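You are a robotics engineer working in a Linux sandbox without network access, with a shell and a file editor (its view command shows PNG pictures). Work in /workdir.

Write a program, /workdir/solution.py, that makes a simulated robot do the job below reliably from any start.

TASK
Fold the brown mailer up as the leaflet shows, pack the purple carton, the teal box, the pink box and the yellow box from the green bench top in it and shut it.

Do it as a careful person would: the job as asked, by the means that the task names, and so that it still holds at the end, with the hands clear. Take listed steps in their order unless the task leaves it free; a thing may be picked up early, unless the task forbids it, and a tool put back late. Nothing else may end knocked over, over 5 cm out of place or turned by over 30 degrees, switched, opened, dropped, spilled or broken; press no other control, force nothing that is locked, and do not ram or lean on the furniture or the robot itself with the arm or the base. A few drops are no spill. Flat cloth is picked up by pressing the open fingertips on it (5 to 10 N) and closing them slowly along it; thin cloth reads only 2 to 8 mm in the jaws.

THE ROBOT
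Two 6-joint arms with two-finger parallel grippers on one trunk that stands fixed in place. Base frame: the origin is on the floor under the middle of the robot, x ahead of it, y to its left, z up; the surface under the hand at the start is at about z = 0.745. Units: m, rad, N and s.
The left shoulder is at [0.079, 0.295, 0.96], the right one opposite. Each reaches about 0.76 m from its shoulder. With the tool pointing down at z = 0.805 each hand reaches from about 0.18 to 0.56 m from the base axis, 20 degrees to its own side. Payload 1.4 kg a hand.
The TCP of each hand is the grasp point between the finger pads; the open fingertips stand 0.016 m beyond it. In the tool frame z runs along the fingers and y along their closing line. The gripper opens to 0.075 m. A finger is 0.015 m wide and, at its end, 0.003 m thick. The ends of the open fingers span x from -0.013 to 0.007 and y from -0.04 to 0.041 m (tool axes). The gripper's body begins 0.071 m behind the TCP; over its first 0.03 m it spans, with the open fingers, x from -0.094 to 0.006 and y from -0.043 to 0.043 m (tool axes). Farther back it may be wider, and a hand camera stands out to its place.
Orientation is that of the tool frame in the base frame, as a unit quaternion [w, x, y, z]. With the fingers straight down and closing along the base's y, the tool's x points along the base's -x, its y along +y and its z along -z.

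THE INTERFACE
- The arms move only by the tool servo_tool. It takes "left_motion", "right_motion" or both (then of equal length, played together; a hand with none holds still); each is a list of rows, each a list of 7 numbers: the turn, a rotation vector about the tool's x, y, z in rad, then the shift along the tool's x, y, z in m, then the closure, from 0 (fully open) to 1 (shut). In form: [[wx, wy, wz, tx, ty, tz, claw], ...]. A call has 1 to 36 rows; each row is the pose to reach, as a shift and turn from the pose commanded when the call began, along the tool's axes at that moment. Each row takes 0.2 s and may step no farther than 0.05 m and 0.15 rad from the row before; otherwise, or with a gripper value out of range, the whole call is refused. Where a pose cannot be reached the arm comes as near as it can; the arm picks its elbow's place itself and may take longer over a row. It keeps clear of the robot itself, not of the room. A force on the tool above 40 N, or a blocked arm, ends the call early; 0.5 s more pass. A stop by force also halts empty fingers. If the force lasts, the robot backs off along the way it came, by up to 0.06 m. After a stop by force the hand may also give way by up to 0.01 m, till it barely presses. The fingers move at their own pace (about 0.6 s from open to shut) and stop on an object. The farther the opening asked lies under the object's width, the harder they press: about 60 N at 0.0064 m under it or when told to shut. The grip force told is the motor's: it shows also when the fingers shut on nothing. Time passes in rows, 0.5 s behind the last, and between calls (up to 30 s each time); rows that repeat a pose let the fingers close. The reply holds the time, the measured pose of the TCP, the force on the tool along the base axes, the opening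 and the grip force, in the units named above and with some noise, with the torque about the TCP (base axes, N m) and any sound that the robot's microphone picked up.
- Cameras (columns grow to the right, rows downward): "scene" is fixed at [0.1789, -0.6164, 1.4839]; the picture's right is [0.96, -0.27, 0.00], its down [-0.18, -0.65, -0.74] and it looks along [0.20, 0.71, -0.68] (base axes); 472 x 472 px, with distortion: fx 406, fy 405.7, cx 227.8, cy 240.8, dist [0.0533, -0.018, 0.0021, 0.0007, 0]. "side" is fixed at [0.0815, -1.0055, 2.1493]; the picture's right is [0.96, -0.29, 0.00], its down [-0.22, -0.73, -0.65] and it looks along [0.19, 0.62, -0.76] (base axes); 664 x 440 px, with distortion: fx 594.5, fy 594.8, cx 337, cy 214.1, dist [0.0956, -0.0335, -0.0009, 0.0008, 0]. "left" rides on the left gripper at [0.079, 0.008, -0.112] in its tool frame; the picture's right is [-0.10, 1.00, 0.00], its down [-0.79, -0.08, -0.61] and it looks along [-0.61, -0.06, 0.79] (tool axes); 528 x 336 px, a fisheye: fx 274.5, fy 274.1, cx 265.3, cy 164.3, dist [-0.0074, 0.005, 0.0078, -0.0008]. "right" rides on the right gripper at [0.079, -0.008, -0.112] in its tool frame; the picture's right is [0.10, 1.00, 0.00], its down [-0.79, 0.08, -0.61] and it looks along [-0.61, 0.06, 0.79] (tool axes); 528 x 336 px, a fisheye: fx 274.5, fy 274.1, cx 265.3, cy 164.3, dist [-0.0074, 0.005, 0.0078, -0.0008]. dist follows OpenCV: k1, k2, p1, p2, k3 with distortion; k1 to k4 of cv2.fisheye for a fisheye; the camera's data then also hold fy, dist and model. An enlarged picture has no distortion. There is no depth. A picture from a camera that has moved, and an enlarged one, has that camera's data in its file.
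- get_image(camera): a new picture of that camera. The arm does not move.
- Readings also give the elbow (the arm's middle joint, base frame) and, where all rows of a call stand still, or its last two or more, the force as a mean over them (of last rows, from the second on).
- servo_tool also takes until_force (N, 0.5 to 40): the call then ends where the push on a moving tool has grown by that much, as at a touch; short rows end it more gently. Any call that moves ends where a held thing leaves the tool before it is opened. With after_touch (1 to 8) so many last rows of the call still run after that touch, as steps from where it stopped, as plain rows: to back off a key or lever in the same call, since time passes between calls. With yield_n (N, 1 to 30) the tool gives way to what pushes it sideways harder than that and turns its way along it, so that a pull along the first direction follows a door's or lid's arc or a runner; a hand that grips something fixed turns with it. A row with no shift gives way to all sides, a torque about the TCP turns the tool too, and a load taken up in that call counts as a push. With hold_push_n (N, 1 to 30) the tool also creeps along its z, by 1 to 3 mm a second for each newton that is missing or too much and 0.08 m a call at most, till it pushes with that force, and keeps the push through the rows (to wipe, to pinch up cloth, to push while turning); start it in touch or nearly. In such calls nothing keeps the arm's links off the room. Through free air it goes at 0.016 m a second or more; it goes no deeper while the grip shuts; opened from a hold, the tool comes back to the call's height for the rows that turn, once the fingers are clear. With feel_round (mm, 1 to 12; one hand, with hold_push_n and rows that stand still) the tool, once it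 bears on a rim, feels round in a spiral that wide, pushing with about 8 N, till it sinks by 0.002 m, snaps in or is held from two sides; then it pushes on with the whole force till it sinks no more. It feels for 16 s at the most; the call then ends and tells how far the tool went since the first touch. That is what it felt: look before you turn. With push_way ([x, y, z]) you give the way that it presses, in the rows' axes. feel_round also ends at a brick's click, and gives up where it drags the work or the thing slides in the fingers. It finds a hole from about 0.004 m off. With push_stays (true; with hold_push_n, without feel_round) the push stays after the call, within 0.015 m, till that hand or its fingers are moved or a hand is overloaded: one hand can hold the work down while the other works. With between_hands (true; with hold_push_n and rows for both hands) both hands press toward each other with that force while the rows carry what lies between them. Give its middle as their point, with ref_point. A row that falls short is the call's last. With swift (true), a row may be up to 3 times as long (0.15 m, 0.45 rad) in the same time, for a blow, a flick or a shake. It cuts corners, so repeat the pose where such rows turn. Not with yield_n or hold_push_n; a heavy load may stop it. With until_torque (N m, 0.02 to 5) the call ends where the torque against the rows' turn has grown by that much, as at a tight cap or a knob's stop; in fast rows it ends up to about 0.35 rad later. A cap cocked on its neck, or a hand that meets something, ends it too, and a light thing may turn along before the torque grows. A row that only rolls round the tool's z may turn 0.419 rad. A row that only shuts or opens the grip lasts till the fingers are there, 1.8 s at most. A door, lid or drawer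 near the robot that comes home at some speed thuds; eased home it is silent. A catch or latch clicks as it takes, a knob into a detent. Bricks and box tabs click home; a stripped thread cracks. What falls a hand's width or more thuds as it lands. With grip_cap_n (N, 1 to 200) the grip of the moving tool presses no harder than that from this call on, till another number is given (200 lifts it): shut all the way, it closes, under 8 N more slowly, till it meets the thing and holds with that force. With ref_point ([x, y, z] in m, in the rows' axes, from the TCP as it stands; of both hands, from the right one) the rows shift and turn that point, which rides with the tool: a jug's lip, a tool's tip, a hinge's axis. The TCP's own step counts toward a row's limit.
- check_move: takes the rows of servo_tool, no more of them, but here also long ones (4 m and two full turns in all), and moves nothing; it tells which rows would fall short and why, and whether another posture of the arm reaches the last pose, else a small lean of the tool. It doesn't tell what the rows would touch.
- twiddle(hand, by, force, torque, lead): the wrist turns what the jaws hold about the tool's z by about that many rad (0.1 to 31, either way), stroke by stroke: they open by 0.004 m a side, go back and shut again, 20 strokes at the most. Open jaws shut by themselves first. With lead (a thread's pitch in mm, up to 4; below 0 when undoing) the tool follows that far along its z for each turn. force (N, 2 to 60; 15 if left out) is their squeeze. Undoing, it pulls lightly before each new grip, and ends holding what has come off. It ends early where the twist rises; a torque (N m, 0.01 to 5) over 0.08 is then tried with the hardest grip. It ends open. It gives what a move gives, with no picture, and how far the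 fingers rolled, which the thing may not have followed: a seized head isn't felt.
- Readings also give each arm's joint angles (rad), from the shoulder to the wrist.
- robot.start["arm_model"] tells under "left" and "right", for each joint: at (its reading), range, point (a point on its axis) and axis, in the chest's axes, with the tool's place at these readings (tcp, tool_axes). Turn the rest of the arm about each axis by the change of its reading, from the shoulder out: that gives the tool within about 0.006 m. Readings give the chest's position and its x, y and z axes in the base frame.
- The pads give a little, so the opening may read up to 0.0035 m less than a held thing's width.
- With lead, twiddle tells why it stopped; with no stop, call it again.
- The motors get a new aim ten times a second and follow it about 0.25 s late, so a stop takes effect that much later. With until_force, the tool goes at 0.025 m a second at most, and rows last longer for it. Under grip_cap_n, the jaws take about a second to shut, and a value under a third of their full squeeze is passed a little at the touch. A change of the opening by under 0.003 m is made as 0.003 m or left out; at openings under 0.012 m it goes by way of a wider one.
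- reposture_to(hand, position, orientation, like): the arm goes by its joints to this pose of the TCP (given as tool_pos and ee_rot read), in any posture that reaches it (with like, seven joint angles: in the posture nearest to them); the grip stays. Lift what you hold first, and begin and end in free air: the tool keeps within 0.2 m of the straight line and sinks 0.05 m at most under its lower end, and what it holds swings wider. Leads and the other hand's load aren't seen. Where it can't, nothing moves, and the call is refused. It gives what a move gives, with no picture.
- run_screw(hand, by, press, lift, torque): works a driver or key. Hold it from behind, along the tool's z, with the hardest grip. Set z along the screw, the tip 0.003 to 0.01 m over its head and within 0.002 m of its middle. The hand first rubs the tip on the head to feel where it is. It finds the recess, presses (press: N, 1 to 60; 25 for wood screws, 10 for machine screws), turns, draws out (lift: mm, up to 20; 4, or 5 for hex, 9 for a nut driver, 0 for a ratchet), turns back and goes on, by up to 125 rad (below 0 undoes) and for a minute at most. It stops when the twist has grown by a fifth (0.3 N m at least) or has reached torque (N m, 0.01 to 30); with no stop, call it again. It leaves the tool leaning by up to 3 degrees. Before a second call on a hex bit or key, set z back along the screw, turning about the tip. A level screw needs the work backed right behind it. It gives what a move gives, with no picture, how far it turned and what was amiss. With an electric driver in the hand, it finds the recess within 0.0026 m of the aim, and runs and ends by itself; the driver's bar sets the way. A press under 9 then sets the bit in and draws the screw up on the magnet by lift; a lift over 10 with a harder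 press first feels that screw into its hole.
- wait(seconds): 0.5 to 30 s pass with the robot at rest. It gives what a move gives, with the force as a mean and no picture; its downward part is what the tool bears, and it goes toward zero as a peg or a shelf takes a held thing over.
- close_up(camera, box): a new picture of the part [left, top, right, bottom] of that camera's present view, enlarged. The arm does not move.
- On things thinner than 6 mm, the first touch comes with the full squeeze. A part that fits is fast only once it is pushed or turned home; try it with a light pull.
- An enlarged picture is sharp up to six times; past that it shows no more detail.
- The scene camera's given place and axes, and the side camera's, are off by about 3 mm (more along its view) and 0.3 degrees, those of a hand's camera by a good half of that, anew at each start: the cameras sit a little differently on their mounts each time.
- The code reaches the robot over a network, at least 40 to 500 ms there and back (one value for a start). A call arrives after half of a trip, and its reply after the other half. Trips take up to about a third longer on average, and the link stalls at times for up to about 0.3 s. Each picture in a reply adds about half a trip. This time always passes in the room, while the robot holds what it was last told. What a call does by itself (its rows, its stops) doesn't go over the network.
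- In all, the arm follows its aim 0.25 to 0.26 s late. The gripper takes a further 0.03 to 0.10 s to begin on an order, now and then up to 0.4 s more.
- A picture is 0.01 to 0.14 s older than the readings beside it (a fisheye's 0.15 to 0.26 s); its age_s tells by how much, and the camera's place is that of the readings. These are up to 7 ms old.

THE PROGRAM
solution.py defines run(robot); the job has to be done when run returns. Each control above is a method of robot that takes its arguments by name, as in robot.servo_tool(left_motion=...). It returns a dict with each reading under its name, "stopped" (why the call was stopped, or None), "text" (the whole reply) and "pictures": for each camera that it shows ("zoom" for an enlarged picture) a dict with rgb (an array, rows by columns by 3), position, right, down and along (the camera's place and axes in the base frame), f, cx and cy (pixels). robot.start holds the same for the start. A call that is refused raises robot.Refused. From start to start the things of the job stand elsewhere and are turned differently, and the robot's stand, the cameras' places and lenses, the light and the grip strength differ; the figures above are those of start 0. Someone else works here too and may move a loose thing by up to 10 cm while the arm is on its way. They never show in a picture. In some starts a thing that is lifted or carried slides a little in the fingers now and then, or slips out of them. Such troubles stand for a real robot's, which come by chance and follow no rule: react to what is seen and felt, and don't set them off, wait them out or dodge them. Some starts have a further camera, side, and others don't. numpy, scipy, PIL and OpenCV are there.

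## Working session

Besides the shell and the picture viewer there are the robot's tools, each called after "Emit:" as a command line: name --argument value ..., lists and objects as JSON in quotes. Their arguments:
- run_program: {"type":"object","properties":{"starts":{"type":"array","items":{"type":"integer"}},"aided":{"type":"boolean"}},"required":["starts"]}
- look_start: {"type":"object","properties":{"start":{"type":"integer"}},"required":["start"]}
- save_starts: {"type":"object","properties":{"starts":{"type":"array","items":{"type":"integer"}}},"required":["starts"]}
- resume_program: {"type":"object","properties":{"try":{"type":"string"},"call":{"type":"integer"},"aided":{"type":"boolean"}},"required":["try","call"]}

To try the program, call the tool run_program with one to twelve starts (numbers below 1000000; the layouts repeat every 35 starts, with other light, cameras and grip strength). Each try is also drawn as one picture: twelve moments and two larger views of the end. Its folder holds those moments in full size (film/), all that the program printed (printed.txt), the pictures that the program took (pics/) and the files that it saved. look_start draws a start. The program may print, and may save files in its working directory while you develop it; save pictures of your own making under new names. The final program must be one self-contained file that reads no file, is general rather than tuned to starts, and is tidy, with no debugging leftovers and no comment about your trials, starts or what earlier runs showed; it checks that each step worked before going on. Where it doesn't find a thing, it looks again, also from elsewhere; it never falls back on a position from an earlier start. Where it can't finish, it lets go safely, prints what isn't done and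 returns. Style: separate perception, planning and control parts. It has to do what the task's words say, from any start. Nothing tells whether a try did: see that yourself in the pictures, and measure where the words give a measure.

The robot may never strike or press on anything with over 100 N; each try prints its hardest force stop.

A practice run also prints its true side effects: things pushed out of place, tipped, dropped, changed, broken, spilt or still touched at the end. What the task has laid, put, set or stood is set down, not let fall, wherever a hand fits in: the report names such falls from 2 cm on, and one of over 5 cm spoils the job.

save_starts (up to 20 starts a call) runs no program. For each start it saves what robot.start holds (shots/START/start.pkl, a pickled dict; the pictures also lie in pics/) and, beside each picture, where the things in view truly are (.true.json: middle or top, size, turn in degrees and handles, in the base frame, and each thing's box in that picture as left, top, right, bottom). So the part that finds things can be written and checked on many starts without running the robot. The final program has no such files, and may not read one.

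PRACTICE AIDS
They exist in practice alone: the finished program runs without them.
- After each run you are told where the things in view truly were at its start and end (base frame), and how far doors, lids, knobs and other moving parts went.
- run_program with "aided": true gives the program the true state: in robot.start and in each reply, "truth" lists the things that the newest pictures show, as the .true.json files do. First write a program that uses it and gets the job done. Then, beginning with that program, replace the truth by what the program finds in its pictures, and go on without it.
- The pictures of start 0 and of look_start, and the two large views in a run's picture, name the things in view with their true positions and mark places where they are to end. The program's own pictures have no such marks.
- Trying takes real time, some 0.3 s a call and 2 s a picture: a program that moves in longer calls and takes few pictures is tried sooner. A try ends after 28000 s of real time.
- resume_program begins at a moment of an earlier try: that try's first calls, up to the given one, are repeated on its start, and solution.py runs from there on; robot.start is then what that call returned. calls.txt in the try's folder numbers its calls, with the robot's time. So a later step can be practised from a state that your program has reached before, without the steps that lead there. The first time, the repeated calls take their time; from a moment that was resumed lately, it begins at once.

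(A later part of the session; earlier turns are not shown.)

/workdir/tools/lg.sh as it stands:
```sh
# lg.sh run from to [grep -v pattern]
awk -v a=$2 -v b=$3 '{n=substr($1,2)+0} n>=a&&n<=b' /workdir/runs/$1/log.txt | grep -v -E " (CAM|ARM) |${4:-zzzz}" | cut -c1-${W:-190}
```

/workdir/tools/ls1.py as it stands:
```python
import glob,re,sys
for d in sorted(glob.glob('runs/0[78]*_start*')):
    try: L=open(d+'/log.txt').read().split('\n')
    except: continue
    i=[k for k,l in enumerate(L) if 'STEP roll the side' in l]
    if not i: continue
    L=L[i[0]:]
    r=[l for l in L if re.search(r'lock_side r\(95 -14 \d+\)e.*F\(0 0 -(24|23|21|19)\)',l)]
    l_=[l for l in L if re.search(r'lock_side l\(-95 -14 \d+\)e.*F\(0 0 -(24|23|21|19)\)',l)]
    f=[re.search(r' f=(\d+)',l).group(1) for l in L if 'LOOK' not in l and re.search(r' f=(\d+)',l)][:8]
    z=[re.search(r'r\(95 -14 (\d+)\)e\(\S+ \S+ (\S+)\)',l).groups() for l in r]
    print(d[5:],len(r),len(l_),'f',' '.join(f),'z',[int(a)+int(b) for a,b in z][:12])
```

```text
truly, at the start (base frame, m): brown mailer middle [0.321, 0.026, 0.746], turned -58.0 degrees; purple carton middle [0.321, -0.258, 0.759], turned -90.0 degrees; brown mailer inside top [0.324, 0.028, 0.748], turned -58.0 degrees; teal box middle [0.219, -0.186, 0.753], turned -47.0 degrees; pink box middle [0.43, 0.397, 0.753], turned -53.0 degrees; yellow box middle [0.326, 0.257, 0.753], turned -95.0 degrees; brown mailer front wall middle [0.242, -0.023, 0.746], turned to 0.0 degrees (shut 90.0, open 0.0); brown mailer left back ear middle [0.335, 0.178, 0.746], turned to 0.0 degrees (shut 90.0, open 0.0); brown mailer right front ear middle [0.307, -0.125, 0.746], turned to -0.0 degrees (shut 90.0, open 0.0); brown mailer left lid wing middle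 [0.418, 0.219, 0.746], turned to 0.0 degrees (shut 90.0, open 0.0); brown mailer left outer wall middle [0.251, 0.139, 0.746], turned to -0.0 degrees (shut 90.0, open 0.0); brown mailer left wall top middle [0.231, 0.17, 0.746], turned to 0.0 degrees (shut 90.0, open 0.0); brown mailer left inner wall middle [0.212, 0.202, 0.746], turned to 0.0 degrees (shut 90.0, open 0.0); brown mailer right outer wall middle [0.391, -0.086, 0.746], turned to -0.0 degrees (shut 90.0, open 0.0); brown mailer back wall middle [0.4, 0.076, 0.746], turned to -0.0 degrees (shut 90.0, open 0.0); brown mailer left front ear middle [0.179, 0.081, 0.746], turned to -0.0 degrees (shut 90.0, open 0.0)
truly, at the end (base frame, m): brown mailer middle [0.403, -0.008, 0.746], turned -91.0 degrees; purple carton middle [0.445, -0.003, 0.762], turned 179.0 degrees; brown mailer inside top [0.407, -0.008, 0.748], turned -91.0 degrees; teal box middle [0.383, -0.007, 0.756], turned -93.0 degrees; pink box middle [0.385, 0.037, 0.756], turned -93.0 degrees; yellow box middle [0.388, -0.05, 0.756], turned -95.0 degrees; brown mailer right wall top middle [0.402, -0.103, 0.815], turned to 80.5 degrees (shut 90.0, open 0.0); brown mailer left wall top middle [0.404, 0.087, 0.815], turned to 82.0 degrees (shut 90.0, open 0.0); brown mailer right front ear middle [0.369, -0.103, 0.779], turned to 89.5 degrees (shut 90.0, open 0.0); brown mailer right outer wall middle [0.402, -0.107, 0.781], turned to 89.7 degrees (shut 90.0, open 0.0); brown mailer right lid wing middle [0.404, -0.089, 0.787], turned to 103.1 degrees (shut 90.0, open 0.0); brown mailer right inner wall middle [0.402, -0.1, 0.782], turned to 98.9 degrees (shut 90.0, open 0.0); brown mailer left front ear middle [0.371, 0.087, 0.779], turned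 to 89.5 degrees (shut 90.0, open 0.0); brown mailer left outer wall middle [0.404, 0.09, 0.781], turned to 89.6 degrees (shut 90.0, open 0.0); brown mailer left inner wall middle [0.404, 0.083, 0.782], turned to 97.3 degrees (shut 90.0, open 0.0); brown mailer left lid wing middle [0.405, 0.073, 0.788], turned to 103.2 degrees (shut 90.0, open 0.0)
truly, parts that move: brown mailer front wall turns from 90 (shut) to 0 (open) degrees: 0 at the start, 0 to 137.4 on the way, 89.3 at the end; brown mailer left back ear turns from 90 (shut) to 0 (open) degrees: 0 at the start, -3.2 to 143.2 on the way, 89.5 at the end; brown mailer right front ear turns from 90 (shut) to 0 (open) degrees: -0 at the start, -5.2 to 164.1 on the way, 89.5 at the end; brown mailer left lid wing turns from 90 (shut) to 0 (open) degrees: 0 at the start, -1.3 to 172 on the way, 103.2 at the end; brown mailer left outer wall turns from 90 (shut) to 0 (open) degrees: -0 at the start, -0 to 90.4 on the way, 89.6 at the end; brown mailer left wall top turns from 90 (shut) to 0 (open) degrees: 0 at the start, 0 to 99 on the way, 82 at the end; brown mailer left inner wall turns from 90 (shut) to 0 (open) degrees: 0 at the start, -0.1 to 108.4 on the way, 97.3 at the end; brown mailer right outer wall turns from 90 (shut) to 0 (open) degrees: -0 at the start, -0 to 91.3 on the way, 89.7 at the end
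Trying again: the purple carton is not in the jaws.

start 63: the program ran to its end; ended at 970 s after 510 calls; force stops 0; side effects: none; picture: runs/087_start63/film.png
truly, at the start (base frame, m): brown mailer middle [0.412, 0.019, 0.746], turned -72.0 degrees; purple carton middle [0.339, -0.23, 0.759], turned -121.0 degrees; brown mailer inside top [0.416, 0.02, 0.748], turned -72.0 degrees; teal box middle [0.589, -0.248, 0.753], turned 105.0 degrees; pink box middle [0.387, 0.347, 0.753], turned -3.0 degrees; yellow box middle [0.612, 0.384, 0.753], turned -80.0 degrees; brown mailer left inner wall middle [0.349, 0.216, 0.746], turned to 0.0 degrees (shut 90.0, open 0.0); brown mailer left wall top middle [0.361, 0.181, 0.746], turned to 0.0 degrees (shut 90.0, open 0.0); brown mailer right front ear middle [0.361, -0.124, 0.746], turned to -0.0 degrees (shut 90.0, open 0.0); brown mailer left outer wall middle [0.372, 0.146, 0.746], turned to -0.0 degrees (shut 90.0, open 0.0); brown mailer left back ear middle [0.463, 0.163, 0.746], turned to 0.0 degrees (shut 90.0, open 0.0); brown mailer front wall middle [0.324, -0.009, 0.746], turned to 0.0 degrees (shut 90.0, open 0.0); brown mailer left front ear middle [0.288, 0.107, 0.746], turned to -0.0 degrees (shut 90.0, open 0.0); brown mailer right outer wall middle [0.452, -0.107, 0.746], turned to -0.0 degrees (shut 90.0, open 0.0); brown mailer right wall top middle [0.463, -0.143, 0.746], turned to 0.0 degrees (shut 90.0, open 0.0); brown mailer right inner wall middle [0.474, -0.178, 0.746], turned to 0.0 degrees (shut 90.0, open 0.0)
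truly, at the end (base frame, m): brown mailer middle [0.418, -0.001, 0.746], turned -89.0 degrees; purple carton middle [0.46, 0.003, 0.762], turned -179.0 degrees; brown mailer inside top [0.422, -0.001, 0.748], turned -89.0 degrees; teal box middle [0.394, -0.001, 0.756], turned 90.0 degrees; pink box middle [0.4, 0.041, 0.756], turned 90.0 degrees; yellow box middle [0.403, -0.043, 0.756], turned -94.0 degrees; brown mailer right wall top middle [0.42, -0.096, 0.815], turned to 80.8 degrees (shut 90.0, open 0.0); brown mailer left wall top middle [0.415, 0.094, 0.815], turned to 82.3 degrees (shut 90.0, open 0.0); brown mailer right front ear middle [0.387, -0.097, 0.78], turned to 89.5 degrees (shut 90.0, open 0.0); brown mailer left front ear middle [0.382, 0.094, 0.78], turned to 89.5 degrees (shut 90.0, open 0.0); brown mailer right outer wall middle [0.42, -0.099, 0.781], turned to 89.7 degrees (shut 90.0, open 0.0); brown mailer right lid wing middle [0.42, -0.082, 0.787], turned to 103.1 degrees (shut 90.0, open 0.0); brown mailer right inner wall middle [0.42, -0.092, 0.782], turned to 98.5 degrees (shut 90.0, open 0.0); brown mailer left outer wall middle [0.415, 0.098, 0.781], turned to 89.6 degrees (shut 90.0, open 0.0); brown mailer left inner wall middle [0.415, 0.091, 0.782], turned to 97.1 degrees (shut 90.0, open 0.0); brown mailer left lid wing middle [0.417, 0.08, 0.788], turned to 103.2 degrees (shut 90.0, open 0.0)
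truly, parts that move: brown mailer left inner wall turns from 90 (shut) to 0 (open) degrees: 0 at the start, 0 to 108.3 on the way, 97.1 at the end; brown mailer left wall top turns from 90 (shut) to 0 (open) degrees: 0 at the start, 0 to 99.2 on the way, 82.3 at the end; brown mailer right front ear turns from 90 (shut) to 0 (open) degrees: -0 at the start, -4.6 to 161.6 on the way, 89.5 at the end; brown mailer left outer wall turns from 90 (shut) to 0 (open) degrees: -0 at the start, -0 to 90.3 on the way, 89.6 at the end; brown mailer left back ear turns from 90 (shut) to 0 (open) degrees: 0 at the start, -3.2 to 145.5 on the way, 89.5 at the end; brown mailer front wall turns from 90 (shut) to 0 (open) degrees: 0 at the start, 0 to 137 on the way, 89.2 at the end; brown mailer left front ear turns from 90 (shut) to 0 (open) degrees: -0 at the start, -4.6 to 160 on the way, 89.5 at the end; brown mailer right outer wall turns from 90 (shut) to 0 (open) degrees: -0 at the start, -0 to 91.6 on the way, 89.7 at the end

start 64: the program ran to its end; ended at 1029 s after 590 calls; force stops 0; side effects: none; picture: runs/087_start64/film.png
truly, at the start (base frame, m): brown mailer middle [0.448, 0.081, 0.746], turned -77.0 degrees; purple carton middle [0.477, -0.217, 0.759], turned -42.0 degrees; brown mailer inside top [0.452, 0.082, 0.748], turned -77.0 degrees; teal box middle [0.634, -0.151, 0.753], turned -179.0 degrees; pink box middle [0.549, 0.468, 0.753], turned 150.0 degrees; yellow box middle [0.536, 0.3, 0.753], turned -92.0 degrees; brown mailer left inner wall middle [0.403, 0.282, 0.746], turned to 0.0 degrees (shut 90.0, open 0.0); brown mailer left wall top middle [0.411, 0.247, 0.746], turned to 0.0 degrees (shut 90.0, open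 0.0); brown mailer left front ear middle [0.332, 0.179, 0.746], turned to -0.0 degrees (shut 90.0, open 0.0); brown mailer left outer wall middle [0.419, 0.21, 0.746], turned to -0.0 degrees (shut 90.0, open 0.0); brown mailer right inner wall middle [0.494, -0.121, 0.746], turned to 0.0 degrees (shut 90.0, open 0.0); brown mailer right front ear middle [0.386, -0.058, 0.746], turned to -0.0 degrees (shut 90.0, open 0.0); brown mailer left back ear middle [0.511, 0.219, 0.746], turned to 0.0 degrees (shut 90.0, open 0.0); brown mailer right wall top middle [0.486, -0.085, 0.746], turned to 0.0 degrees (shut 90.0, open 0.0)
truly, at the end (base frame, m): brown mailer middle [0.418, 0.002, 0.746], turned -88.0 degrees; purple carton middle [0.46, 0.009, 0.762], turned -178.0 degrees; brown mailer inside top [0.422, 0.002, 0.748], turned -88.0 degrees; teal box middle [0.405, 0.004, 0.756], turned -88.0 degrees; pink box middle [0.407, 0.047, 0.756], turned 92.0 degrees; yellow box middle [0.41, -0.041, 0.756], turned -92.0 degrees; brown mailer right wall top middle [0.421, -0.093, 0.815], turned to 81.0 degrees (shut 90.0, open 0.0); brown mailer left wall top middle [0.414, 0.097, 0.815], turned to 84.5 degrees (shut 90.0, open 0.0); brown mailer right outer wall middle [0.421, -0.097, 0.781], turned to 89.7 degrees (shut 90.0, open 0.0); brown mailer right lid wing middle [0.422, -0.079, 0.787], turned to 103.1 degrees (shut 90.0, open 0.0); brown mailer right inner wall middle [0.421, -0.09, 0.782], turned to 98.3 degrees (shut 90.0, open 0.0); brown mailer left outer wall middle [0.414, 0.1, 0.781], turned to 89.6 degrees (shut 90.0, open 0.0); brown mailer left inner wall middle [0.415, 0.093, 0.782], turned to 94.8 degrees (shut 90.0, open 0.0); brown mailer left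 lid wing middle [0.416, 0.083, 0.788], turned to 103.2 degrees (shut 90.0, open 0.0); brown mailer lid middle [0.418, 0.002, 0.812], turned to 91.2 degrees (shut 90.0, open 0.0); brown mailer front wall middle [0.358, 0.0, 0.78], turned to 89.2 degrees (shut 90.0, open 0.0)
truly, parts that move: brown mailer left inner wall turns from 90 (shut) to 0 (open) degrees: 0 at the start, 0 to 106.2 on the way, 94.8 at the end; brown mailer left wall top turns from 90 (shut) to 0 (open) degrees: 0 at the start, 0 to 99.2 on the way, 84.5 at the end; brown mailer left front ear turns from 90 (shut) to 0 (open) degrees: -0 at the start, -8.9 to 160.9 on the way, 89.5 at the end; brown mailer left outer wall turns from 90 (shut) to 0 (open) degrees: -0 at the start, -0 to 90.4 on the way, 89.6 at the end; brown mailer right inner wall turns from 90 (shut) to 0 (open) degrees: 0 at the start, 0 to 106.3 on the way, 98.3 at the end; brown mailer right front ear turns from 90 (shut) to 0 (open) degrees: -0 at the start, -8.9 to 159.6 on the way, 89.5 at the end; brown mailer left back ear turns from 90 (shut) to 0 (open) degrees: 0 at the start, -3.1 to 144.1 on the way, 89.5 at the end; brown mailer right wall top turns from 90 (shut) to 0 (open) degrees: 0 at the start, 0 to 89.1 on the way, 81 at the end
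Trying again: the teal box is not in the jaws.

start 65: the program ran to its end; ended at 1072 s after 590 calls; force stops 1, the hardest at 40 N; side effects: none; picture: runs/087_start65/film.png
truly, at the start (base frame, m): brown mailer middle [0.377, 0.115, 0.746], turned -79.0 degrees; purple carton middle [0.594, -0.244, 0.759], turned -82.0 degrees; brown mailer inside top [0.381, 0.116, 0.748], turned -79.0 degrees; teal box middle [0.569, -0.064, 0.753], turned -118.0 degrees; pink box middle [0.496, 0.364, 0.753], turned 166.0 degrees; yellow box middle [0.339, 0.449, 0.753], turned -32.0 degrees; brown mailer left outer wall middle [0.351, 0.245, 0.746], turned to -0.0 degrees (shut 90.0, open 0.0); brown mailer left wall top middle [0.343, 0.282, 0.746], turned to 0.0 degrees (shut 90.0, open 0.0); brown mailer left inner wall middle [0.336, 0.318, 0.746], turned to 0.0 degrees (shut 90.0, open 0.0); brown mailer left back ear middle [0.443, 0.252, 0.746], turned to 0.0 degrees (shut 90.0, open 0.0); brown mailer left front ear middle [0.263, 0.216, 0.746], turned to -0.0 degrees (shut 90.0, open 0.0); brown mailer back wall middle [0.468, 0.133, 0.746], turned to -0.0 degrees (shut 90.0, open 0.0); brown mailer left lid wing middle [0.536, 0.262, 0.746], turned to 0.0 degrees (shut 90.0, open 0.0); brown mailer front wall middle [0.286, 0.097, 0.746], turned to 0.0 degrees (shut 90.0, open 0.0); brown mailer lid middle [0.558, 0.152, 0.746], turned to -0.0 degrees (shut 90.0, open 0.0); brown mailer right back ear middle [0.491, 0.014, 0.746], turned to 0.0 degrees (shut 90.0, open 0.0)
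truly, at the end (base frame, m): brown mailer middle [0.404, 0.005, 0.746], turned -87.0 degrees; purple carton middle [0.446, 0.01, 0.762], turned -177.0 degrees; brown mailer inside top [0.408, 0.005, 0.748], turned -87.0 degrees; teal box middle [0.383, 0.003, 0.756], turned -88.0 degrees; pink box middle [0.384, 0.046, 0.756], turned 92.0 degrees; yellow box middle [0.389, -0.039, 0.756], turned -91.0 degrees; brown mailer right wall top middle [0.409, -0.09, 0.815], turned to 79.3 degrees (shut 90.0, open 0.0); brown mailer left wall top middle [0.398, 0.1, 0.815], turned to 82.3 degrees (shut 90.0, open 0.0); brown mailer right front ear middle [0.376, -0.092, 0.78], turned to 89.5 degrees (shut 90.0, open 0.0); brown mailer left front ear middle [0.365, 0.098, 0.78], turned to 89.5 degrees (shut 90.0, open 0.0); brown mailer right outer wall middle [0.409, -0.093, 0.781], turned to 89.7 degrees (shut 90.0, open 0.0); brown mailer right lid wing middle [0.409, -0.076, 0.787], turned to 103.0 degrees (shut 90.0, open 0.0); brown mailer right inner wall middle [0.409, -0.086, 0.782], turned to 99.9 degrees (shut 90.0, open 0.0); brown mailer left outer wall middle [0.398, 0.103, 0.781], turned to 89.6 degrees (shut 90.0, open 0.0); brown mailer left inner wall middle [0.399, 0.096, 0.782], turned to 97.1 degrees (shut 90.0, open 0.0); brown mailer left lid wing middle [0.4, 0.086, 0.788], turned to 103.2 degrees (shut 90.0, open 0.0)
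truly, parts that move: brown mailer left outer wall turns from 90 (shut) to 0 (open) degrees: -0 at the start, -0 to 90.3 on the way, 89.6 at the end; brown mailer left wall top turns from 90 (shut) to 0 (open) degrees: 0 at the start, -0.1 to 99.2 on the way, 82.3 at the end; brown mailer left inner wall turns from 90 (shut) to 0 (open) degrees: 0 at the start, 0 to 108.3 on the way, 97.1 at the end; brown mailer left back ear turns from 90 (shut) to 0 (open) degrees: 0 at the start, -3.1 to 147.9 on the way, 89.5 at the end; brown mailer left front ear turns from 90 (shut) to 0 (open) degrees: -0 at the start, -4.3 to 157 on the way, 89.5 at the end; brown mailer back wall turns from 90 (shut) to 0 (open) degrees: -0 at the start, -0.4 to 138 on the way, 91.1 at the end; brown mailer left lid wing turns from 90 (shut) to 0 (open) degrees: 0 at the start, -1.3 to 172 on the way, 103.2 at the end; brown mailer front wall turns from 90 (shut) to 0 (open) degrees: 0 at the start, 0 to 136.8 on the way, 89.2 at the end
Trying again: stopped in row 2 (left hand): the force on the tool passed its limit at 40 N (the readings are from after the stop); the commanded pose is now the measured one.
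Trying again: the purple carton is not in the jaws.
```

```bash
cd /workdir; sed -i "s#runs/0\[78\]\*_start\*#runs/'+sys.argv[1]+'_start*#" tools/ls1.py; python3 tools/ls1.py 087; for d in runs/087_*; do echo "-- $d"; grep -E '!!|== END' $d/log.txt | cut -c1-230; done; for s in 51 89 52 53 55 57 58 59; do grep -E "roll_side l.*r\(89|heard" runs/087_start$s/log.txt | head -2| cut -c1-175; done
```

```text
087_start51 2 1 f 83 85 86 89 82 90 83 87 z [21, 4]
087_start52 2 2 f 81 85 89 83 90 81 88 89 z [26, 10]
087_start53 1 1 f 83 86 88 90 83 90 83 88 z [17]
087_start55 1 1 f 82 86 89 82 90 82 88 89 z [24]
087_start57 3 1 f 82 86 89 83 90 82 88 89 z [18, 8, 6]
087_start58 2 1 f 82 87 89 84 90 82 88 89 z [18, 4]
087_start59 1 1 f 83 85 89 83 90 83 88 89 z [20]
087_start61 2 1 f 82 85 89 82 90 82 88 89 z [24, 10]
087_start63 2 1 f 82 90 81 90 82 88 89 z [23, 9]
087_start64 1 1 f 83 88 90 82 90 83 88 89 z [18]
087_start65 2 1 f 82 85 89 82 90 82 88 89 z [23, 9]
087_start89 2 1 f 82 86 89 82 90 82 88 89 z [24, 8]
-- runs/087_start51
#102 134s !! PRINT Trying again: the purple carton is not in the jaws.
#568 977s == END  {'Rfe': 90, 'Router': 90, 'Rtop': 78, 'Rinner': 101, 'Rbe': 90, 'f': 89, 'Ltop': 85, 'Louter': 90, 'Linner': 94, 'Lfe': 90, 'Lbe': 90, 'b': 91, 'Lwing': 103, 'lid': 91, 'Rwing': 103, 'tuck': 88}
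-- runs/087_start52
#549 1038s == END  {'f': 89, 'Rfe': 90, 'Lfe': 90, 'Ltop': 82, 'Louter': 90, 'Linner': 98, 'Router': 90, 'Rtop': 78, 'Lbe': 90, 'Rinner': 102, 'Lwing': 103, 'Rbe': 90, 'b': 91, 'lid': 91, 'tuck': 88, 'Rwing': 103}
-- runs/087_start53
#85 109s JAWS yellow True seen (-11 -77 2) true (-12 -76 1) !! MOVED
#86 111s !! PRINT Trying again: the yellow box is not in the jaws.
#584 1099s == END  {'Router': 90, 'Lfe': 90, 'Rtop': 78, 'Rbe': 90, 'Rinner': 101, 'Rfe': 90, 'f': 89, 'Louter': 90, 'Ltop': 87, 'b': 91, 'Linner': 93, 'Lbe': 90, 'Rwing': 103, 'lid': 91, 'Lwing': 103, 'tuck': 88}
-- runs/087_start55
#258 517s LOOK fold_ears d(1.0 0.9 -0.2) f=80/90 b=66/66 Lfe=107/90 Lbe=93/87 mis 0.011 0.5s !! OFF
#545 1072s !! left hand out of reach, approached as far as the arm can: row 1 (row 1: the arm can't take that pose from this posture; short by 0.0 m and 0.052 rad)
#558 1094s == END  {'Rfe': 90, 'f': 89, 'Router': 90, 'Rtop': 78, 'Rinner': 101, 'Lfe': 90, 'Rbe': 90, 'Linner': 98, 'b': 91, 'Louter': 90, 'Ltop': 82, 'Lbe': 90, 'Lwing': 103, 'lid': 91, 'tuck': 88, 'Rwing': 103}
-- runs/087_start57
#573 1133s == END  {'Lfe': 90, 'Ltop': 86, 'Louter': 90, 'Linner': 94, 'f': 89, 'Rfe': 90, 'Lbe': 90, 'Router': 90, 'Rtop': 77, 'b': 91, 'Rinner': 102, 'Lwing': 103, 'Rbe': 90, 'lid': 91, 'tuck': 88, 'Rwing': 103}
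-- runs/087_start58
#415 736s BOX teal True (550 442 15) d(7.3 -1.7 0.0) !! OFF
#560 963s == END  {'Rfe': 90, 'Router': 90, 'Rtop': 78, 'f': 89, 'Rinner': 102, 'Ltop': 83, 'Linner': 96, 'Louter': 90, 'Rbe': 90, 'Lbe': 90, 'Lfe': 90, 'Lwing': 103, 'Rwing': 103, 'b': 91, 'lid': 91, 'tuck': 88}
-- runs/087_start59
#294 517s LOOK fold_ears d(-1.3 1.1 0.0) f=82/91 b=66/64 Lfe=102/91 Lbe=93/86 mis 0.002 0.6s !! OFF
#311 552s !! stopped in row 25 (left hand): the force on the tool passed its limit at 40 N (the readings are from after the stop); the commanded pose is now the measured one
#581 1010s == END  {'Rfe': 90, 'f': 89, 'Lfe': 90, 'Router': 90, 'Rtop': 80, 'Rinner': 100, 'Louter': 90, 'Ltop': 86, 'Linner': 93, 'Rbe': 90, 'Lbe': 90, 'Lwing': 103, 'Rwing': 103, 'lid': 91, 'b': 91, 'tuck': 88}
-- runs/087_start61
#131 181s JAWS purple True seen (78 9 0) true (78 9 -0) !! MOVED
#132 183s !! PRINT Trying again: the purple carton is not in the jaws.
#281 485s LOOK fold_ears d(0.9 0.5 0.1) f=81/90 b=65/65 Lfe=112/92 Lbe=86/85 mis 0.006 0.6s !! OFF
#348 625s !! stopped in row 1 (left hand): the force on the tool passed its limit at 40 N (the readings are from after the stop); the commanded pose is now the measured one
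#547 950s LOOK put_tuck_in d(0.3 -0.2 0.1) lid=46/40 tuck=-20/-1 mis 0.017 0.2s !! OFF
#565 985s == END  {'f': 89, 'Lbe': 90, 'Rfe': 90, 'Lwing': 103, 'Louter': 90, 'Ltop': 82, 'Linner': 97, 'Router': 90, 'b': 91, 'Lfe': 90, 'Rtop': 80, 'Rinner': 99, 'lid': 91, 'Rbe': 90, 'tuck': 88, 'Rwing': 103}
-- runs/087_start63
#241 461s LOOK fold_ears d(-0.0 -0.7 0.5) f=80/90 b=66/65 Lfe=103/90 Lbe=94/86 mis 0.003 0.4s !! OFF
#510 969s == END  {'Linner': 97, 'Ltop': 82, 'Rfe': 90, 'Louter': 90, 'Lbe': 90, 'f': 89, 'Lfe': 90, 'Router': 90, 'Rtop': 81, 'Rinner': 98, 'Rbe': 90, 'Lwing': 103, 'b': 91, 'lid': 91, 'tuck': 88, 'Rwing': 103}
-- runs/087_start64
#381 703s LOOK roll_sides d(0.5 5.2 0.1) Louter=90/90 f=75/89 b=90/89 mis 0.020 0.4s !! OFF
#419 771s !! PRINT Trying again: the teal box is not in the jaws.
#577 1007s !! left hand out of reach, approached as far as the arm can: row 1 (row 1: the arm can't take that pose from this posture; short by 0.0 m and 0.052 rad)
#590 1028s == END  {'Linner': 95, 'Ltop': 84, 'Lfe': 90, 'Louter': 90, 'Rinner': 98, 'Rfe': 90, 'Lbe': 90, 'Rtop': 81, 'f': 89, 'Router': 90, 'Rbe': 90, 'Lwing': 103, 'b': 91, 'lid': 91, 'tuck': 88, 'Rwing': 103}
-- runs/087_start65
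#97 129s !! stopped in row 2 (left hand): the force on the tool passed its limit at 40 N (the readings are from after the stop); the commanded pose is now the measured one
#99 130s !! failed leave_box stopped in row 2 (left hand): the force on the tool passed its limit at 40 N (the readings are from after the stop); the commanded pose is now the measured one
#99 130s !! PRINT Trying again: stopped in row 2 (left hand): the force on the tool passed its limit at 40 N (the readings are from after the stop); the commanded pose is now the measured one.
#396 744s !! PRINT Trying again: the purple carton is not in the jaws.
#577 1049s !! left hand out of reach, approached as far as the arm can: row 1 (row 1: the arm can't take that pose from this posture; short by 0.0 m and 0.052 rad)
#590 1071s == END  {'Louter': 90, 'Ltop': 82, 'Linner': 97, 'Lbe': 90, 'Lfe': 90, 'b': 91, 'Lwing': 103, 'f': 89, 'lid': 91, 'Rbe': 90, 'Rinner': 100, 'Rfe': 90, 'Rtop': 79, 'Router': 90, 'tuck': 88, 'Rwing': 103}
-- runs/087_start89
#582 1007s == END  {'Rfe': 90, 'f': 89, 'Router': 90, 'Rtop': 78, 'Linner': 98, 'Lfe': 90, 'Ltop': 82, 'Rinner': 102, 'Louter': 90, 'Rbe': 90, 'Lbe': 90, 'Lwing': 103, 'lid': 91, 'b': 91, 'tuck': 88, 'Rwing': 103}
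#351 627s roll_side l(-93 33 31)e(-7 -9 -2)F(-2 -0 -9)w2.1 r(89 -14 24)e(-12 3 6)F(2 0 -1) | Rfe=89 Router=89 Rtop=84 Rinner=83 Rbe=89 b=85 M(387 8 4 -95 3)
#356 634s .. heard: click, click
#347 629s roll_side l(-93 33 31)e(-2 -0 1)F(-2 0 -9)w2.1 r(89 -14 24)e(2 2 2)F(2 -0 -1) | Rfe=89 Router=89 Rtop=78 Rinner=92 Rbe=90
#352 636s .. heard: click, click
#322 638s roll_side l(-93 33 31)e(2 -1 0)F(-2 0 -9)w2.1 r(89 -14 24)e(1 4 4)F(2 -0 -1) | Rfe=89 Router=89 Rtop=72 Rinner=95 Rbe=91
#327 646s .. heard: click, click
#348 679s roll_side l(-93 33 31)e(-1 2 2)F(-2 -0 -9)w2.0 r(89 -14 24)e(-1 4 3)F(2 0 -1) | Router=89 Rtop=83 Rbe=90 Rinner=84 Rfe=89
#352 685s .. heard: click, click
#326 671s roll_side l(-93 33 31)e(-1 0 -2)F(-2 -0 -9)w2.0 r(89 -14 24)e(-1 0 1)F(2 0 -1) | Rfe=89 Router=89 Rtop=80 Rinner=88 Rbe=90 b=90
#330 678s .. heard: click, click
#336 692s roll_side l(-93 33 31)e(-1 -2 -1)F(-2 -0 -9)w2.0 r(89 -14 24)e(-3 4 3)F(2 0 -1) | Rfe=89 Router=89 Rtop=80 b=90 Rinner=89 Rbe=90
#342 702s .. heard: click, click
#339 608s roll_side l(-93 33 31)e(-3 -2 -1)F(-2 -0 -9)w2.0 r(89 -14 24)e(-1 3 1)F(2 0 -1) | Rfe=89 Router=89 Rtop=80 Rinner=88 Rbe=90
#344 615s .. heard: click, click
#364 656s roll_side l(-93 33 31)e(-1 -1 -2)F(-2 -0 -9)w2.1 r(89 -14 24)e(-4 2 3)F(2 0 -1) | Rfe=90 Router=89 Rtop=90 Rinner=75 Rbe=90
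#368 661s .. heard: click, click
```

```bash
cd /workdir; W=170 sh tools/lg.sh 087_start59 306 316 zzz; echo; W=170 sh tools/lg.sh 087_start61 344 353 zzz; echo; W=170 sh tools/lg.sh 087_start65 90 108 zzz; echo; W=170 sh tools/lg.sh 087_start64 372 390 zzz; grep -c "passed its limit" runs/08[1-7]*/log.txt | grep -v ":0"; for f in runs/08[1-7]*/log.txt; do grep -A3 "!! stopped.*passed its limit" $f | grep -v "!!" | head -1 | cut -c1-120; done
```

```text
#306 536s fold_ear r(135 -74 20)e(-3 -1 -0) | 
#307 540s fold_ear r(63 -34 20)e(-3 -3 1)F(-1 -1 -0) | Rfe=161
#309 545s fold_ear r(122 -29 20)e(0 0 1) | Rfe=90
#310 546s fold_ear r(192 -44 75)e(-2 9 5) | 
#311 552s !! stopped in row 25 (left hand): the force on the tool passed its limit at 40 N (the readings are from after the stop); the commanded pose is now the measured 
#314 555s fold_ear r(135 81 12)e(-2 -1 3) | Rbe=2
#315 558s fold_ear r(63 46 30)e(0 1 2)F(-1 1 -1) | Rbe=147 b=64

#344 619s roll_side l(-93 37 34)e(0 1 0)F(1 0 -9)w1.9 r(91 -14 86)e(-5 -2 2)F(-1 -0 -1) | Lbe=98 Rfe=98 Router=91 Rtop=38 Rinner=13 Rbe=97 M(394 -7 1 -92 0)
#345 621s roll_side l(-93 33 31)e(-2 3 1)F(-2 -0 -9)w1.9 r(89 -14 24)e(-1 2 3)F(2 0 -1) | Rfe=89 Router=89 Rtop=80 Rinner=89 Rbe=90
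#346 623s lock_side l(-95 35 31)e(1 -2 -1)F(0 0 -9)w1.9 | 
#347 624s squeeze_side r(95 -14 24)e(-9 9 5) | Lbe=95 Rtop=77 Rinner=84 M(398 -9 1 -90 0)
#348 625s !! stopped in row 1 (left hand): the force on the tool passed its limit at 40 N (the readings are from after the stop); the commanded pose is now the measured o
#351 628s squeeze_side r(95 -14 24)e(-3 8 5)w8.4 | Rtop=72 Rinner=108
#352 630s lock_side r(95 -14 24)e(-2 5 0)F(0 0 -24)w9.2R(-2 -1 24) | Rtop=77 Rinner=103
#353 631s .. heard: click, click
#353 631s lock_side r(95 -14 19)e(-4 4 -9)F(0 0 -23)w9.5 | Rtop=84 Rinner=97

#90 117s transfer l(-223 169 6)e(0 -0 -0) | 
#92 118s JAWS pink False seen (1 1 -0) true (-1 3 180) 
#93 122s transfer l(-223 169 6)e(-1 -1 -2)w40.7 | 
#94 125s transfer l(-301 156 30)e(0 -2 -4)w40.7 | pi(467 439 25 107 2)
#95 127s touch_down l(-301 156 3)e(0 -2 6)F(0 0 -2)w40.7 | pi(467 438 9 105 2)
#96 128s touch_down l(-301 156 2)e(0 -1 6)F(0 0 -5)w40.7 | 
#97 129s !! stopped in row 2 (left hand): the force on the tool passed its limit at 40 N (the readings are from after the stop); the commanded pose is now the measured on
#99 130s !! failed leave_box stopped in row 2 (left hand): the force on the tool passed its limit at 40 N (the readings are from after the stop); the commanded pose is no
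#99 130s !! PRINT Trying again: stopped in row 2 (left hand): the force on the tool passed its limit at 40 N (the readings are from after the stop); the commanded pose is
#100 131s let_go l(-297 153 3)e(1 1 1) r(438 -182 190)e(0 0 -0) | 
#101 133s let_go l(-297 141 61)e(-0 11 7) | 
#102 135s let_go l(-217 -36 185)e(2 4 2) | 
#103 137s let_go r(449 -171 185)e(-1 -3 4) | 
#104 140s travel l(-296 135 89)e(0 1 1) | 
#106 141s BOX pink True (469 439 15) d(-2.9 0.9 -0.5) 
#107 143s transfer l(-300 155 6)e(1 2 0) | 
#108 144s transfer l(-300 155 6)e(0 -2 -2) | 

#372 688s lock_side l(-96 -13 19)e(-2 1 -1)w9.1 | 
#373 690s lock_side l(-96 -13 19)e(-2 -1 -1) | 
#374 694s release l(-317 -99 185)e(3 1 -3) | f=89
#375 698s release r(363 -95 185)e(0 6 -2) | 
#376 702s roll_sides l(-198 -83 230)e(-1 2 5) r(172 -81 230)e(0 1 -3) | 
#381 703s LOOK roll_sides d(0.5 5.2 0.1) Louter=90/90 f=75/89 b=90/89 mis 0.020 0.4s !! OFF
#381 703s == STEP pack the boxes | 
#382 709s travel l(-429 -85 94)e(2 0 -1) | 
#384 710s BOX purple True (337 437 12) d(-2.9 0.8 -1.5) 
#385 712s pack_box l(-431 -71 11)e(1 0 -2) | 
#386 713s pack_box l(-431 -71 11)e(1 2 0) | 
#387 714s pack_box l(-431 -71 11)e(1 0 2) | 
#389 715s JAWS purple False seen (-1 1 1) true (-3 1 -178) 
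#390 720s pack_box l(-431 -71 11)e(2 -1 2)w27.0 | 
runs/081_start10/log.txt:1
runs/081_start15/log.txt:4
runs/081_start32/log.txt:1
runs/082_start30/log.txt:2
runs/082_start35/log.txt:1
runs/082_start4/log.txt:1
runs/085_start44/log.txt:3
runs/085_start60/log.txt:3
runs/086_start48/log.txt:1
runs/086_start50/log.txt:1
runs/087_start59/log.txt:1
runs/087_start61/log.txt:1
runs/087_start65/log.txt:3
#136 219s leave_box l(-410 290 88)e(1 3 -1) | 
#317 599s squeeze_side r(95 -14 24)e(-2 6 3)w8.8 | Rtop=73 Rinner=108
#383 716s .. heard: click, click
#121 182s transfer r(212 157 6)e(-0 -3 -6) | 
#279 611s fold_ear l(-135 78 17)e(2 -1 -2) | Lbe=1
#184 326s let_go l(-208 28 0)e(1 -1 -0) r(85 -2 4)e(-0 -0 -0) | M(407 -16 2 -62 0)
#115 144s let_go l(-191 -190 2)e(0 0 -0) r(228 508 186)e(-0 -1 -0) | 
#185 300s lift_front_edge l(61 -95 -1)e(1 -5 5)F(0 0 -18)R(0 -3 25) | 
#347 713s squeeze_side r(95 -14 24)e(-2 7 3)w8.6 | Rinner=107
#314 555s fold_ear r(135 81 12)e(-2 -1 3) | Rbe=2
#351 628s squeeze_side r(95 -14 24)e(-3 8 5)w8.4 | Rtop=72 Rinner=108
#100 131s let_go l(-297 153 3)e(1 1 1) r(438 -182 190)e(0 0 -0) | 
```

```bash
cd /workdir; sed -n 308,313p runs/087_start59/calls.txt | cut -c1-600; sed -n 346,350p runs/087_start61/calls.txt | cut -c1-600;  sed -n 95,99p runs/087_start65/calls.txt | cut -c1-600
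```

```text
308 542.1 s wait
309 545.1 s servo_tool
310 546.5 s servo_tool
311 552.2 s servo_tool
312 553.0 s reposture_to
313 553.8 s reposture_to
346 622.7 s servo_tool
347 623.7 s servo_tool
348 624.7 s servo_tool
349 625.5 s reposture_to
350 626.4 s reposture_to
95 126.6 s servo_tool
96 127.7 s servo_tool
97 128.7 s servo_tool
98 129.5 s reposture_to
99 130.4 s reposture_to
```

```bash
cd /workdir; cat src/1_geometry.py; sed -n 1,159p src/2_models.py; sed -n 254,280p src/2_models.py
```

```text
"""Folds the flat mailer, packs the four small boxes into it and shuts it.

Lengths are in mm, forces in N and angles in degrees, but joints are in rad. A pose is a 4 x 4
matrix. The mailer's frame lies under the middle of its base: x runs to its right, y to its lid.

Parts: geometry, models, perception, planning, control, and the job that joins them.
"""
import itertools
import re

import cv2
import numpy as np
from scipy.optimize import least_squares
from scipy.spatial.transform import Rotation


class Failed(Exception):
    """A step did not do what it was meant to."""


# ======================================================================================
# Geometry
# ======================================================================================

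BENCH_HEIGHT = 745.0
X, Y, Z = np.eye(3)


def sind(angle):
    return np.sin(np.radians(angle))


def cosd(angle):
    return np.cos(np.radians(angle))


def wrapped(angle, period=360):
    return (angle + period / 2) % period - period / 2


def length(vector):
    return np.linalg.norm(vector, axis=-1)


def unit(vector):
    return np.asarray(vector, float) / (length(vector)[..., None] + 1e-12)


def lookup(value, rows):
    """Interpolates the further columns of a table at a value of its first."""
    columns = np.array(rows, float).T
    return [np.interp(value, columns[0], column) for column in columns[1:]]


def rotation(vector):
    return cv2.Rodrigues(np.array(vector, float))[0]


def rotation_vector(matrix):
    return Rotation.from_matrix(matrix[:3, :3]).as_rotvec()


def pose(axes=np.eye(3), origin=(0, 0, 0)):
    matrix = np.eye(4)
    matrix[:3, :3], matrix[:3, 3] = axes, origin
    return matrix


def shift(x=0, y=0, z=0):
    return pose(origin=(x, y, z))


def turn_about(point, axis, angle):
    axes = rotation(unit(axis) * np.radians(angle))
    return pose(axes, point - axes @ point)


def inverse(matrix):
    return pose(matrix[:3, :3].T, -matrix[:3, :3].T @ matrix[:3, 3])


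def carried(matrix, points):
    return np.asarray(points, float) @ matrix[:3, :3].T + matrix[:3, 3]


def between(first, second, share):
    axes = first[:3, :3] @ rotation(share * rotation_vector(inverse(first) @ second))
    return pose(axes, first[:3, 3] * (1 - share) + second[:3, 3] * share)


def apart(first, second):
    """The distance and the angle between two poses."""
    step = inverse(first) @ second
    return length(step[:3, 3]), np.degrees(length(rotation_vector(step)))


def axes_along(z, x):
    """Axes with the given z, and their x as near to the given x as it can be."""
    z = unit(z)
    x = unit(x - z * (z @ x))
    return np.column_stack([x, np.cross(z, x), z])


def leaning(lean, azimuth, roll):
    """Axes of a tool whose body leans toward the azimuth; at roll 180 its camera hangs below."""
    toward = X * cosd(azimuth) + Y * sind(azimuth)
    upright = axes_along(-toward * sind(lean) - Z * cosd(lean), Z * sind(lean) - toward * cosd(lean))
    return upright @ rotation(Z * np.radians(roll))


def on_bench(x, y, yaw, height=0):
    return pose(rotation(Z * np.radians(yaw)), (x, y, BENCH_HEIGHT + height))


def bench_place(matrix):
    """x, y and yaw of a pose."""
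    return matrix[0, 3], matrix[1, 3], np.degrees(np.arctan2(matrix[1, 0], matrix[0, 0]))


def along_outline(corners, spacing):
    """Points along a closed outline, its corners among them."""
    corners = np.array(corners, float)
    return np.vstack([np.linspace(a, b, int(length(b - a) // spacing) + 1, endpoint=False)
                      for a, b in zip(corners, np.roll(corners, -1, axis=0))])


def depth_in(outline, point):
    """How far a point lies inside an outline; negative outside."""
    return cv2.pointPolygonTest(np.float32(outline), (float(point[0]), float(point[1])), True)


def in_space(points):
    return np.column_stack([points, np.zeros(len(points))])


# ======================================================================================
# Models: the arms, the mailer and the boxes
# ======================================================================================

HANDS = ("left", "right")
OTHER = {"left": "right", "right": "left"}
SIDE = {"left": -1, "right": 1}         # along the mailer's x when it faces the robot
WIDEST = 75.0
TIP = shift(-1, 0, 16)                  # from the TCP to the middle of the fingertips
CAMERA_IN_TIP = np.array([80.0, 0, -128])
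JOINTS = [0, 1, 3, 4, 5, 6]             # the readings that belong to real joints


class Arm:
    """The kinematics of one arm, with the errors of its readings."""

    # Joint offsets, sag of three joints, shift and turn of the foot and of the camera's mount, and play.
    ERROR_SIZES = np.array([.02, .03, .03, .08, .03, .04, .05, .08, .1,
                            15, 15, 6, .005, .005, .04, 2, 2, 3, .003, .003, .003, .004, .002, .006])
    GIVE = 0.078                                                    # unread bending, as a share of the lag
    PLAY_LAG = np.array([4, 12, 10, 12, 12, 12]) / 1000             # the lag that takes up the play
    CENTRE = np.array([350.0, 0, 780])

    def __init__(self, hand, start):
        model, chest = start["arm_model"][hand], np.array(start["chest position"])
        self.side = SIDE[hand]
        self.points = (np.array(model["point"])[JOINTS] + chest) * 1000
        self.axes = unit(np.array(model["axis"])[JOINTS])
        self.home = np.array(model["at"])[JOINTS]
        self.low, self.high = np.array(model["range"])[JOINTS].T
        self.low[2] = max(self.low[2], .4)      # the elbow is never stretched out straight
        tool_axes = Rotation.from_matrix(np.array(model["tool_axes"]).T).as_matrix()
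        self.home_tip = pose(tool_axes, (model["tcp"] + chest) * 1000) @ TIP
        self.shoulder = np.append(self.points[0, :2], self.points[1, 2])
        self.errors = np.zeros(len(self.ERROR_SIZES))

    def chain(self, joints):
        """The tip's pose as it is read, and a point on each joint's axis and that axis."""
        moved, points, axes = np.eye(4), [], []
        for point, axis, angle in zip(self.points, self.axes, joints - self.home):
            points.append(carried(moved, point))
            axes.append(moved[:3, :3] @ axis)
            turn = rotation(axis * angle)
            moved = moved @ pose(turn, point - turn @ point)
        return moved @ self.home_tip, np.array(points), np.array(axes)

    def torques(self, joints, force, torque):
        """The joint torques (N mm) that exert a force and a torque at the tip."""
        tip, points, axes = self.chain(joints)
        return np.cross(axes, tip[:3, 3] - points) @ force + axes @ torque

    def sag_load(self, joints):
        """The weight's torque (N m) on the three joints that sag, less its usual value."""
        tip, points, axes = self.chain(joints)
        centres = [points[1:3].mean(0), points[2:4].mean(0), points[4], carried(tip, (-43, 0, -116))]
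        torque = np.zeros(6)
        for centre, mass, bearers in zip(centres, (1.4, 1.0, 0.7, 0.9), (2, 3, 4, 6)):
            lever = (centre - points[:bearers]) / 1000
            torque[:bearers] -= 9.81 * mass * (axes[:bearers, 0] * lever[:, 1] - axes[:bearers, 1] * lever[:, 0])
        return torque[1:4] - (8, 5, 0.8)

    def foot(self, errors):
        axes = rotation(errors[12:15])
        return pose(axes, errors[9:12] + self.CENTRE - axes @ self.CENTRE)

    @staticmethod
    def mount(errors):
        return pose(rotation(errors[18:21]), errors[15:18])

    def unread(self, lag, errors=None):
        """How far the links trail their readings, when these trail their orders by a lag."""
        errors = self.errors if errors is None else errors
        return self.GIVE * lag + errors[[21, 22, 22, 23, 23, 23]] * np.clip(lag / self.PLAY_LAG, -1, 1)

    def true_tip(self, joints, errors=None, load=None):
        errors = self.errors if errors is None else errors
        load = self.sag_load(joints) if load is None else load
        bent = joints + errors[:6] + np.r_[0, errors[6:9] * load / 100, 0, 0]
        return self.foot(errors) @ self.chain(bent)[0]

    def calibrate(self, sightings):
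        """Fits the errors to sightings: joint readings, their lag, and the tip's pose as its camera saw it."""
        loads = [self.sag_load(joints) for joints, _, _ in sightings]

        def misses(errors):
            rows = []
            for (joints, lag, seen), load in zip(sightings, loads):
                miss = inverse(seen) @ self.true_tip(joints - self.unread(lag, errors), errors, load) @ self.mount(errors)
                rows.append(np.r_[miss[:3, 3], 200 * cv2.Rodrigues(miss[:3, :3])[0].ravel()])
            return np.array(rows)

        self.errors = least_squares(lambda errors: np.r_[misses(errors).ravel() * 2, errors / self.ERROR_SIZES],
                                    self.errors, x_scale=self.ERROR_SIZES, method="lm", xtol=1e-3).x
        return length(misses(self.errors))

    def rough_joints(self, tips):
        """Joint angles for many tip poses, in closed form."""
        axes, along = tips[:, :3, :3], tips[:, :3, 2]
        wrist = tips[:, :3, 3] + axes @ (-43, 0, -182.3) - self.shoulder
        swing = np.arctan2(wrist[:, 1], wrist[:, 0])
        outward = np.column_stack([np.cos(swing), np.sin(swing), 0 * swing])
        sideways = np.arcsin(np.clip((along * np.cross(Z, outward)).sum(1), -1, 1))
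        pitch = np.arctan2(-along[:, 2], (along * outward).sum(1))
        pitch = np.where(pitch < -1.6, pitch + 2 * np.pi, pitch)
        out, up = length(wrist[:, :2]) - 20 - 74 * np.cos(pitch), wrist[:, 2] + 74 * np.sin(pitch)
        upper, lower, crank = 264.0, np.hypot(245, 60), np.arctan2(60, 245)
        bend = np.arccos(np.clip((out ** 2 + up ** 2 - upper ** 2 - lower ** 2) / (2 * upper * lower), -1, 1))
        lift = np.arctan2(out, up) - np.arctan2(lower * np.sin(bend), upper + lower * np.cos(bend))
        unrolled = -np.sin(pitch)[:, None] * outward - np.cos(pitch)[:, None] * Z
        roll = np.arctan2((axes[:, :, 0] * np.cross(along, unrolled)).sum(1), (axes[:, :, 0] * unrolled).sum(1))
        return np.column_stack([self.side * swing, lift, bend + crank, pitch - lift - bend - crank + np.pi / 2,
                                np.pi / 2 - self.side * sideways, self.side * roll])

    def rough_readings(self, tips):
        return self.rough_joints(inverse(self.foot(self.errors)) @ np.array(tips)) - self.errors[:6]

    def margins(self, tips):
        """For many tip poses, how far the joints keep from their limits."""
        joints = self.rough_readings(tips)
        return np.minimum(joints - self.low, self.high - joints).min(1)

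    def as_read(self, tips):
        """For many tip poses, where the robot itself takes the tip to be."""
        moved = np.eye(4)
        for point, axis, angles in zip(self.points, self.axes, (self.rough_readings(tips) - self.home).T):
            turns = np.tile(np.eye(4), (len(angles), 1, 1))
            turns[:, :3, :3] = Rotation.from_rotvec(angles[:, None] * axis).as_matrix()
            moved = moved @ shift(*point) @ turns @ shift(*-point)
        return moved @ self.home_tip

    def halfway(self, first, second):
        """A pose between two others, with the wrist turned the way that its joints allow."""
        joints = self.rough_joints(np.array([first, second])).mean(0)
        return pose(self.chain(joints)[0][:3, :3], between(first, second, .5)[:3, 3])

    def joints_for(self, tip):
        """The joint readings at which the fingertips truly are at a pose."""
        asked = tip
        for _ in range(3):
            joints = self.rough_joints(asked[None])[0]
            reached = self.true_tip(joints)
            asked = tip @ inverse(reached) @ asked
        free = self.rough_joints(asked[None])[0]
        joints = np.clip(free, self.low + .01, self.high - .01)

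        def miss(values):
            step = inverse(tip) @ self.true_tip(values)
            return np.r_[step[:3, 3], 40 * rotation_vector(step)]

        if (joints != free).any():      # at a joint's limit the fingers' place counts for more than their slant
            joints = least_squares(miss, joints, bounds=(self.low + .005, self.high - .005), xtol=1e-3, max_nfev=12).x
        if length(miss(joints)) > 30:
            raise Failed("a pose is out of reach")
        return joints


CARD = 2.8


class Bench:
    """The room on the bench. A window sill stands out over its left end."""

    SILL_DEPTH, SILL_UNDERSIDE = 62, 855

    def __init__(self, front, back, left):
        self.front, self.back, self.left = front, back, left
        aside = float(np.clip(left - 570, -100, 0))
        self.parking_row = 440 + aside
        # Where the mailer lies for each job. At first it is turned, so that its lid keeps clear of the leaflet.
        self.for_front = on_bench(np.clip(back - 265, 372, 385), 40 + aside / 3, -42)
        self.for_back = on_bench(np.clip(back - 265, 372, 385), 40 + aside, -42)
        self.for_ears = on_bench(373, 0, -90)
        self.for_right_side = on_bench(395, 0, -90)
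        self.for_left_side = on_bench(395, aside, -90)
        self.for_packing = on_bench(387, 0, -90)
        self.for_lid = on_bench(404, 0, -90)


BOX_SIZES = {"purple carton": (82, 28, 28), "teal box": (56, 40, 16), "pink box": (62, 42, 17),
             "yellow box": (52, 38, 16)}
```

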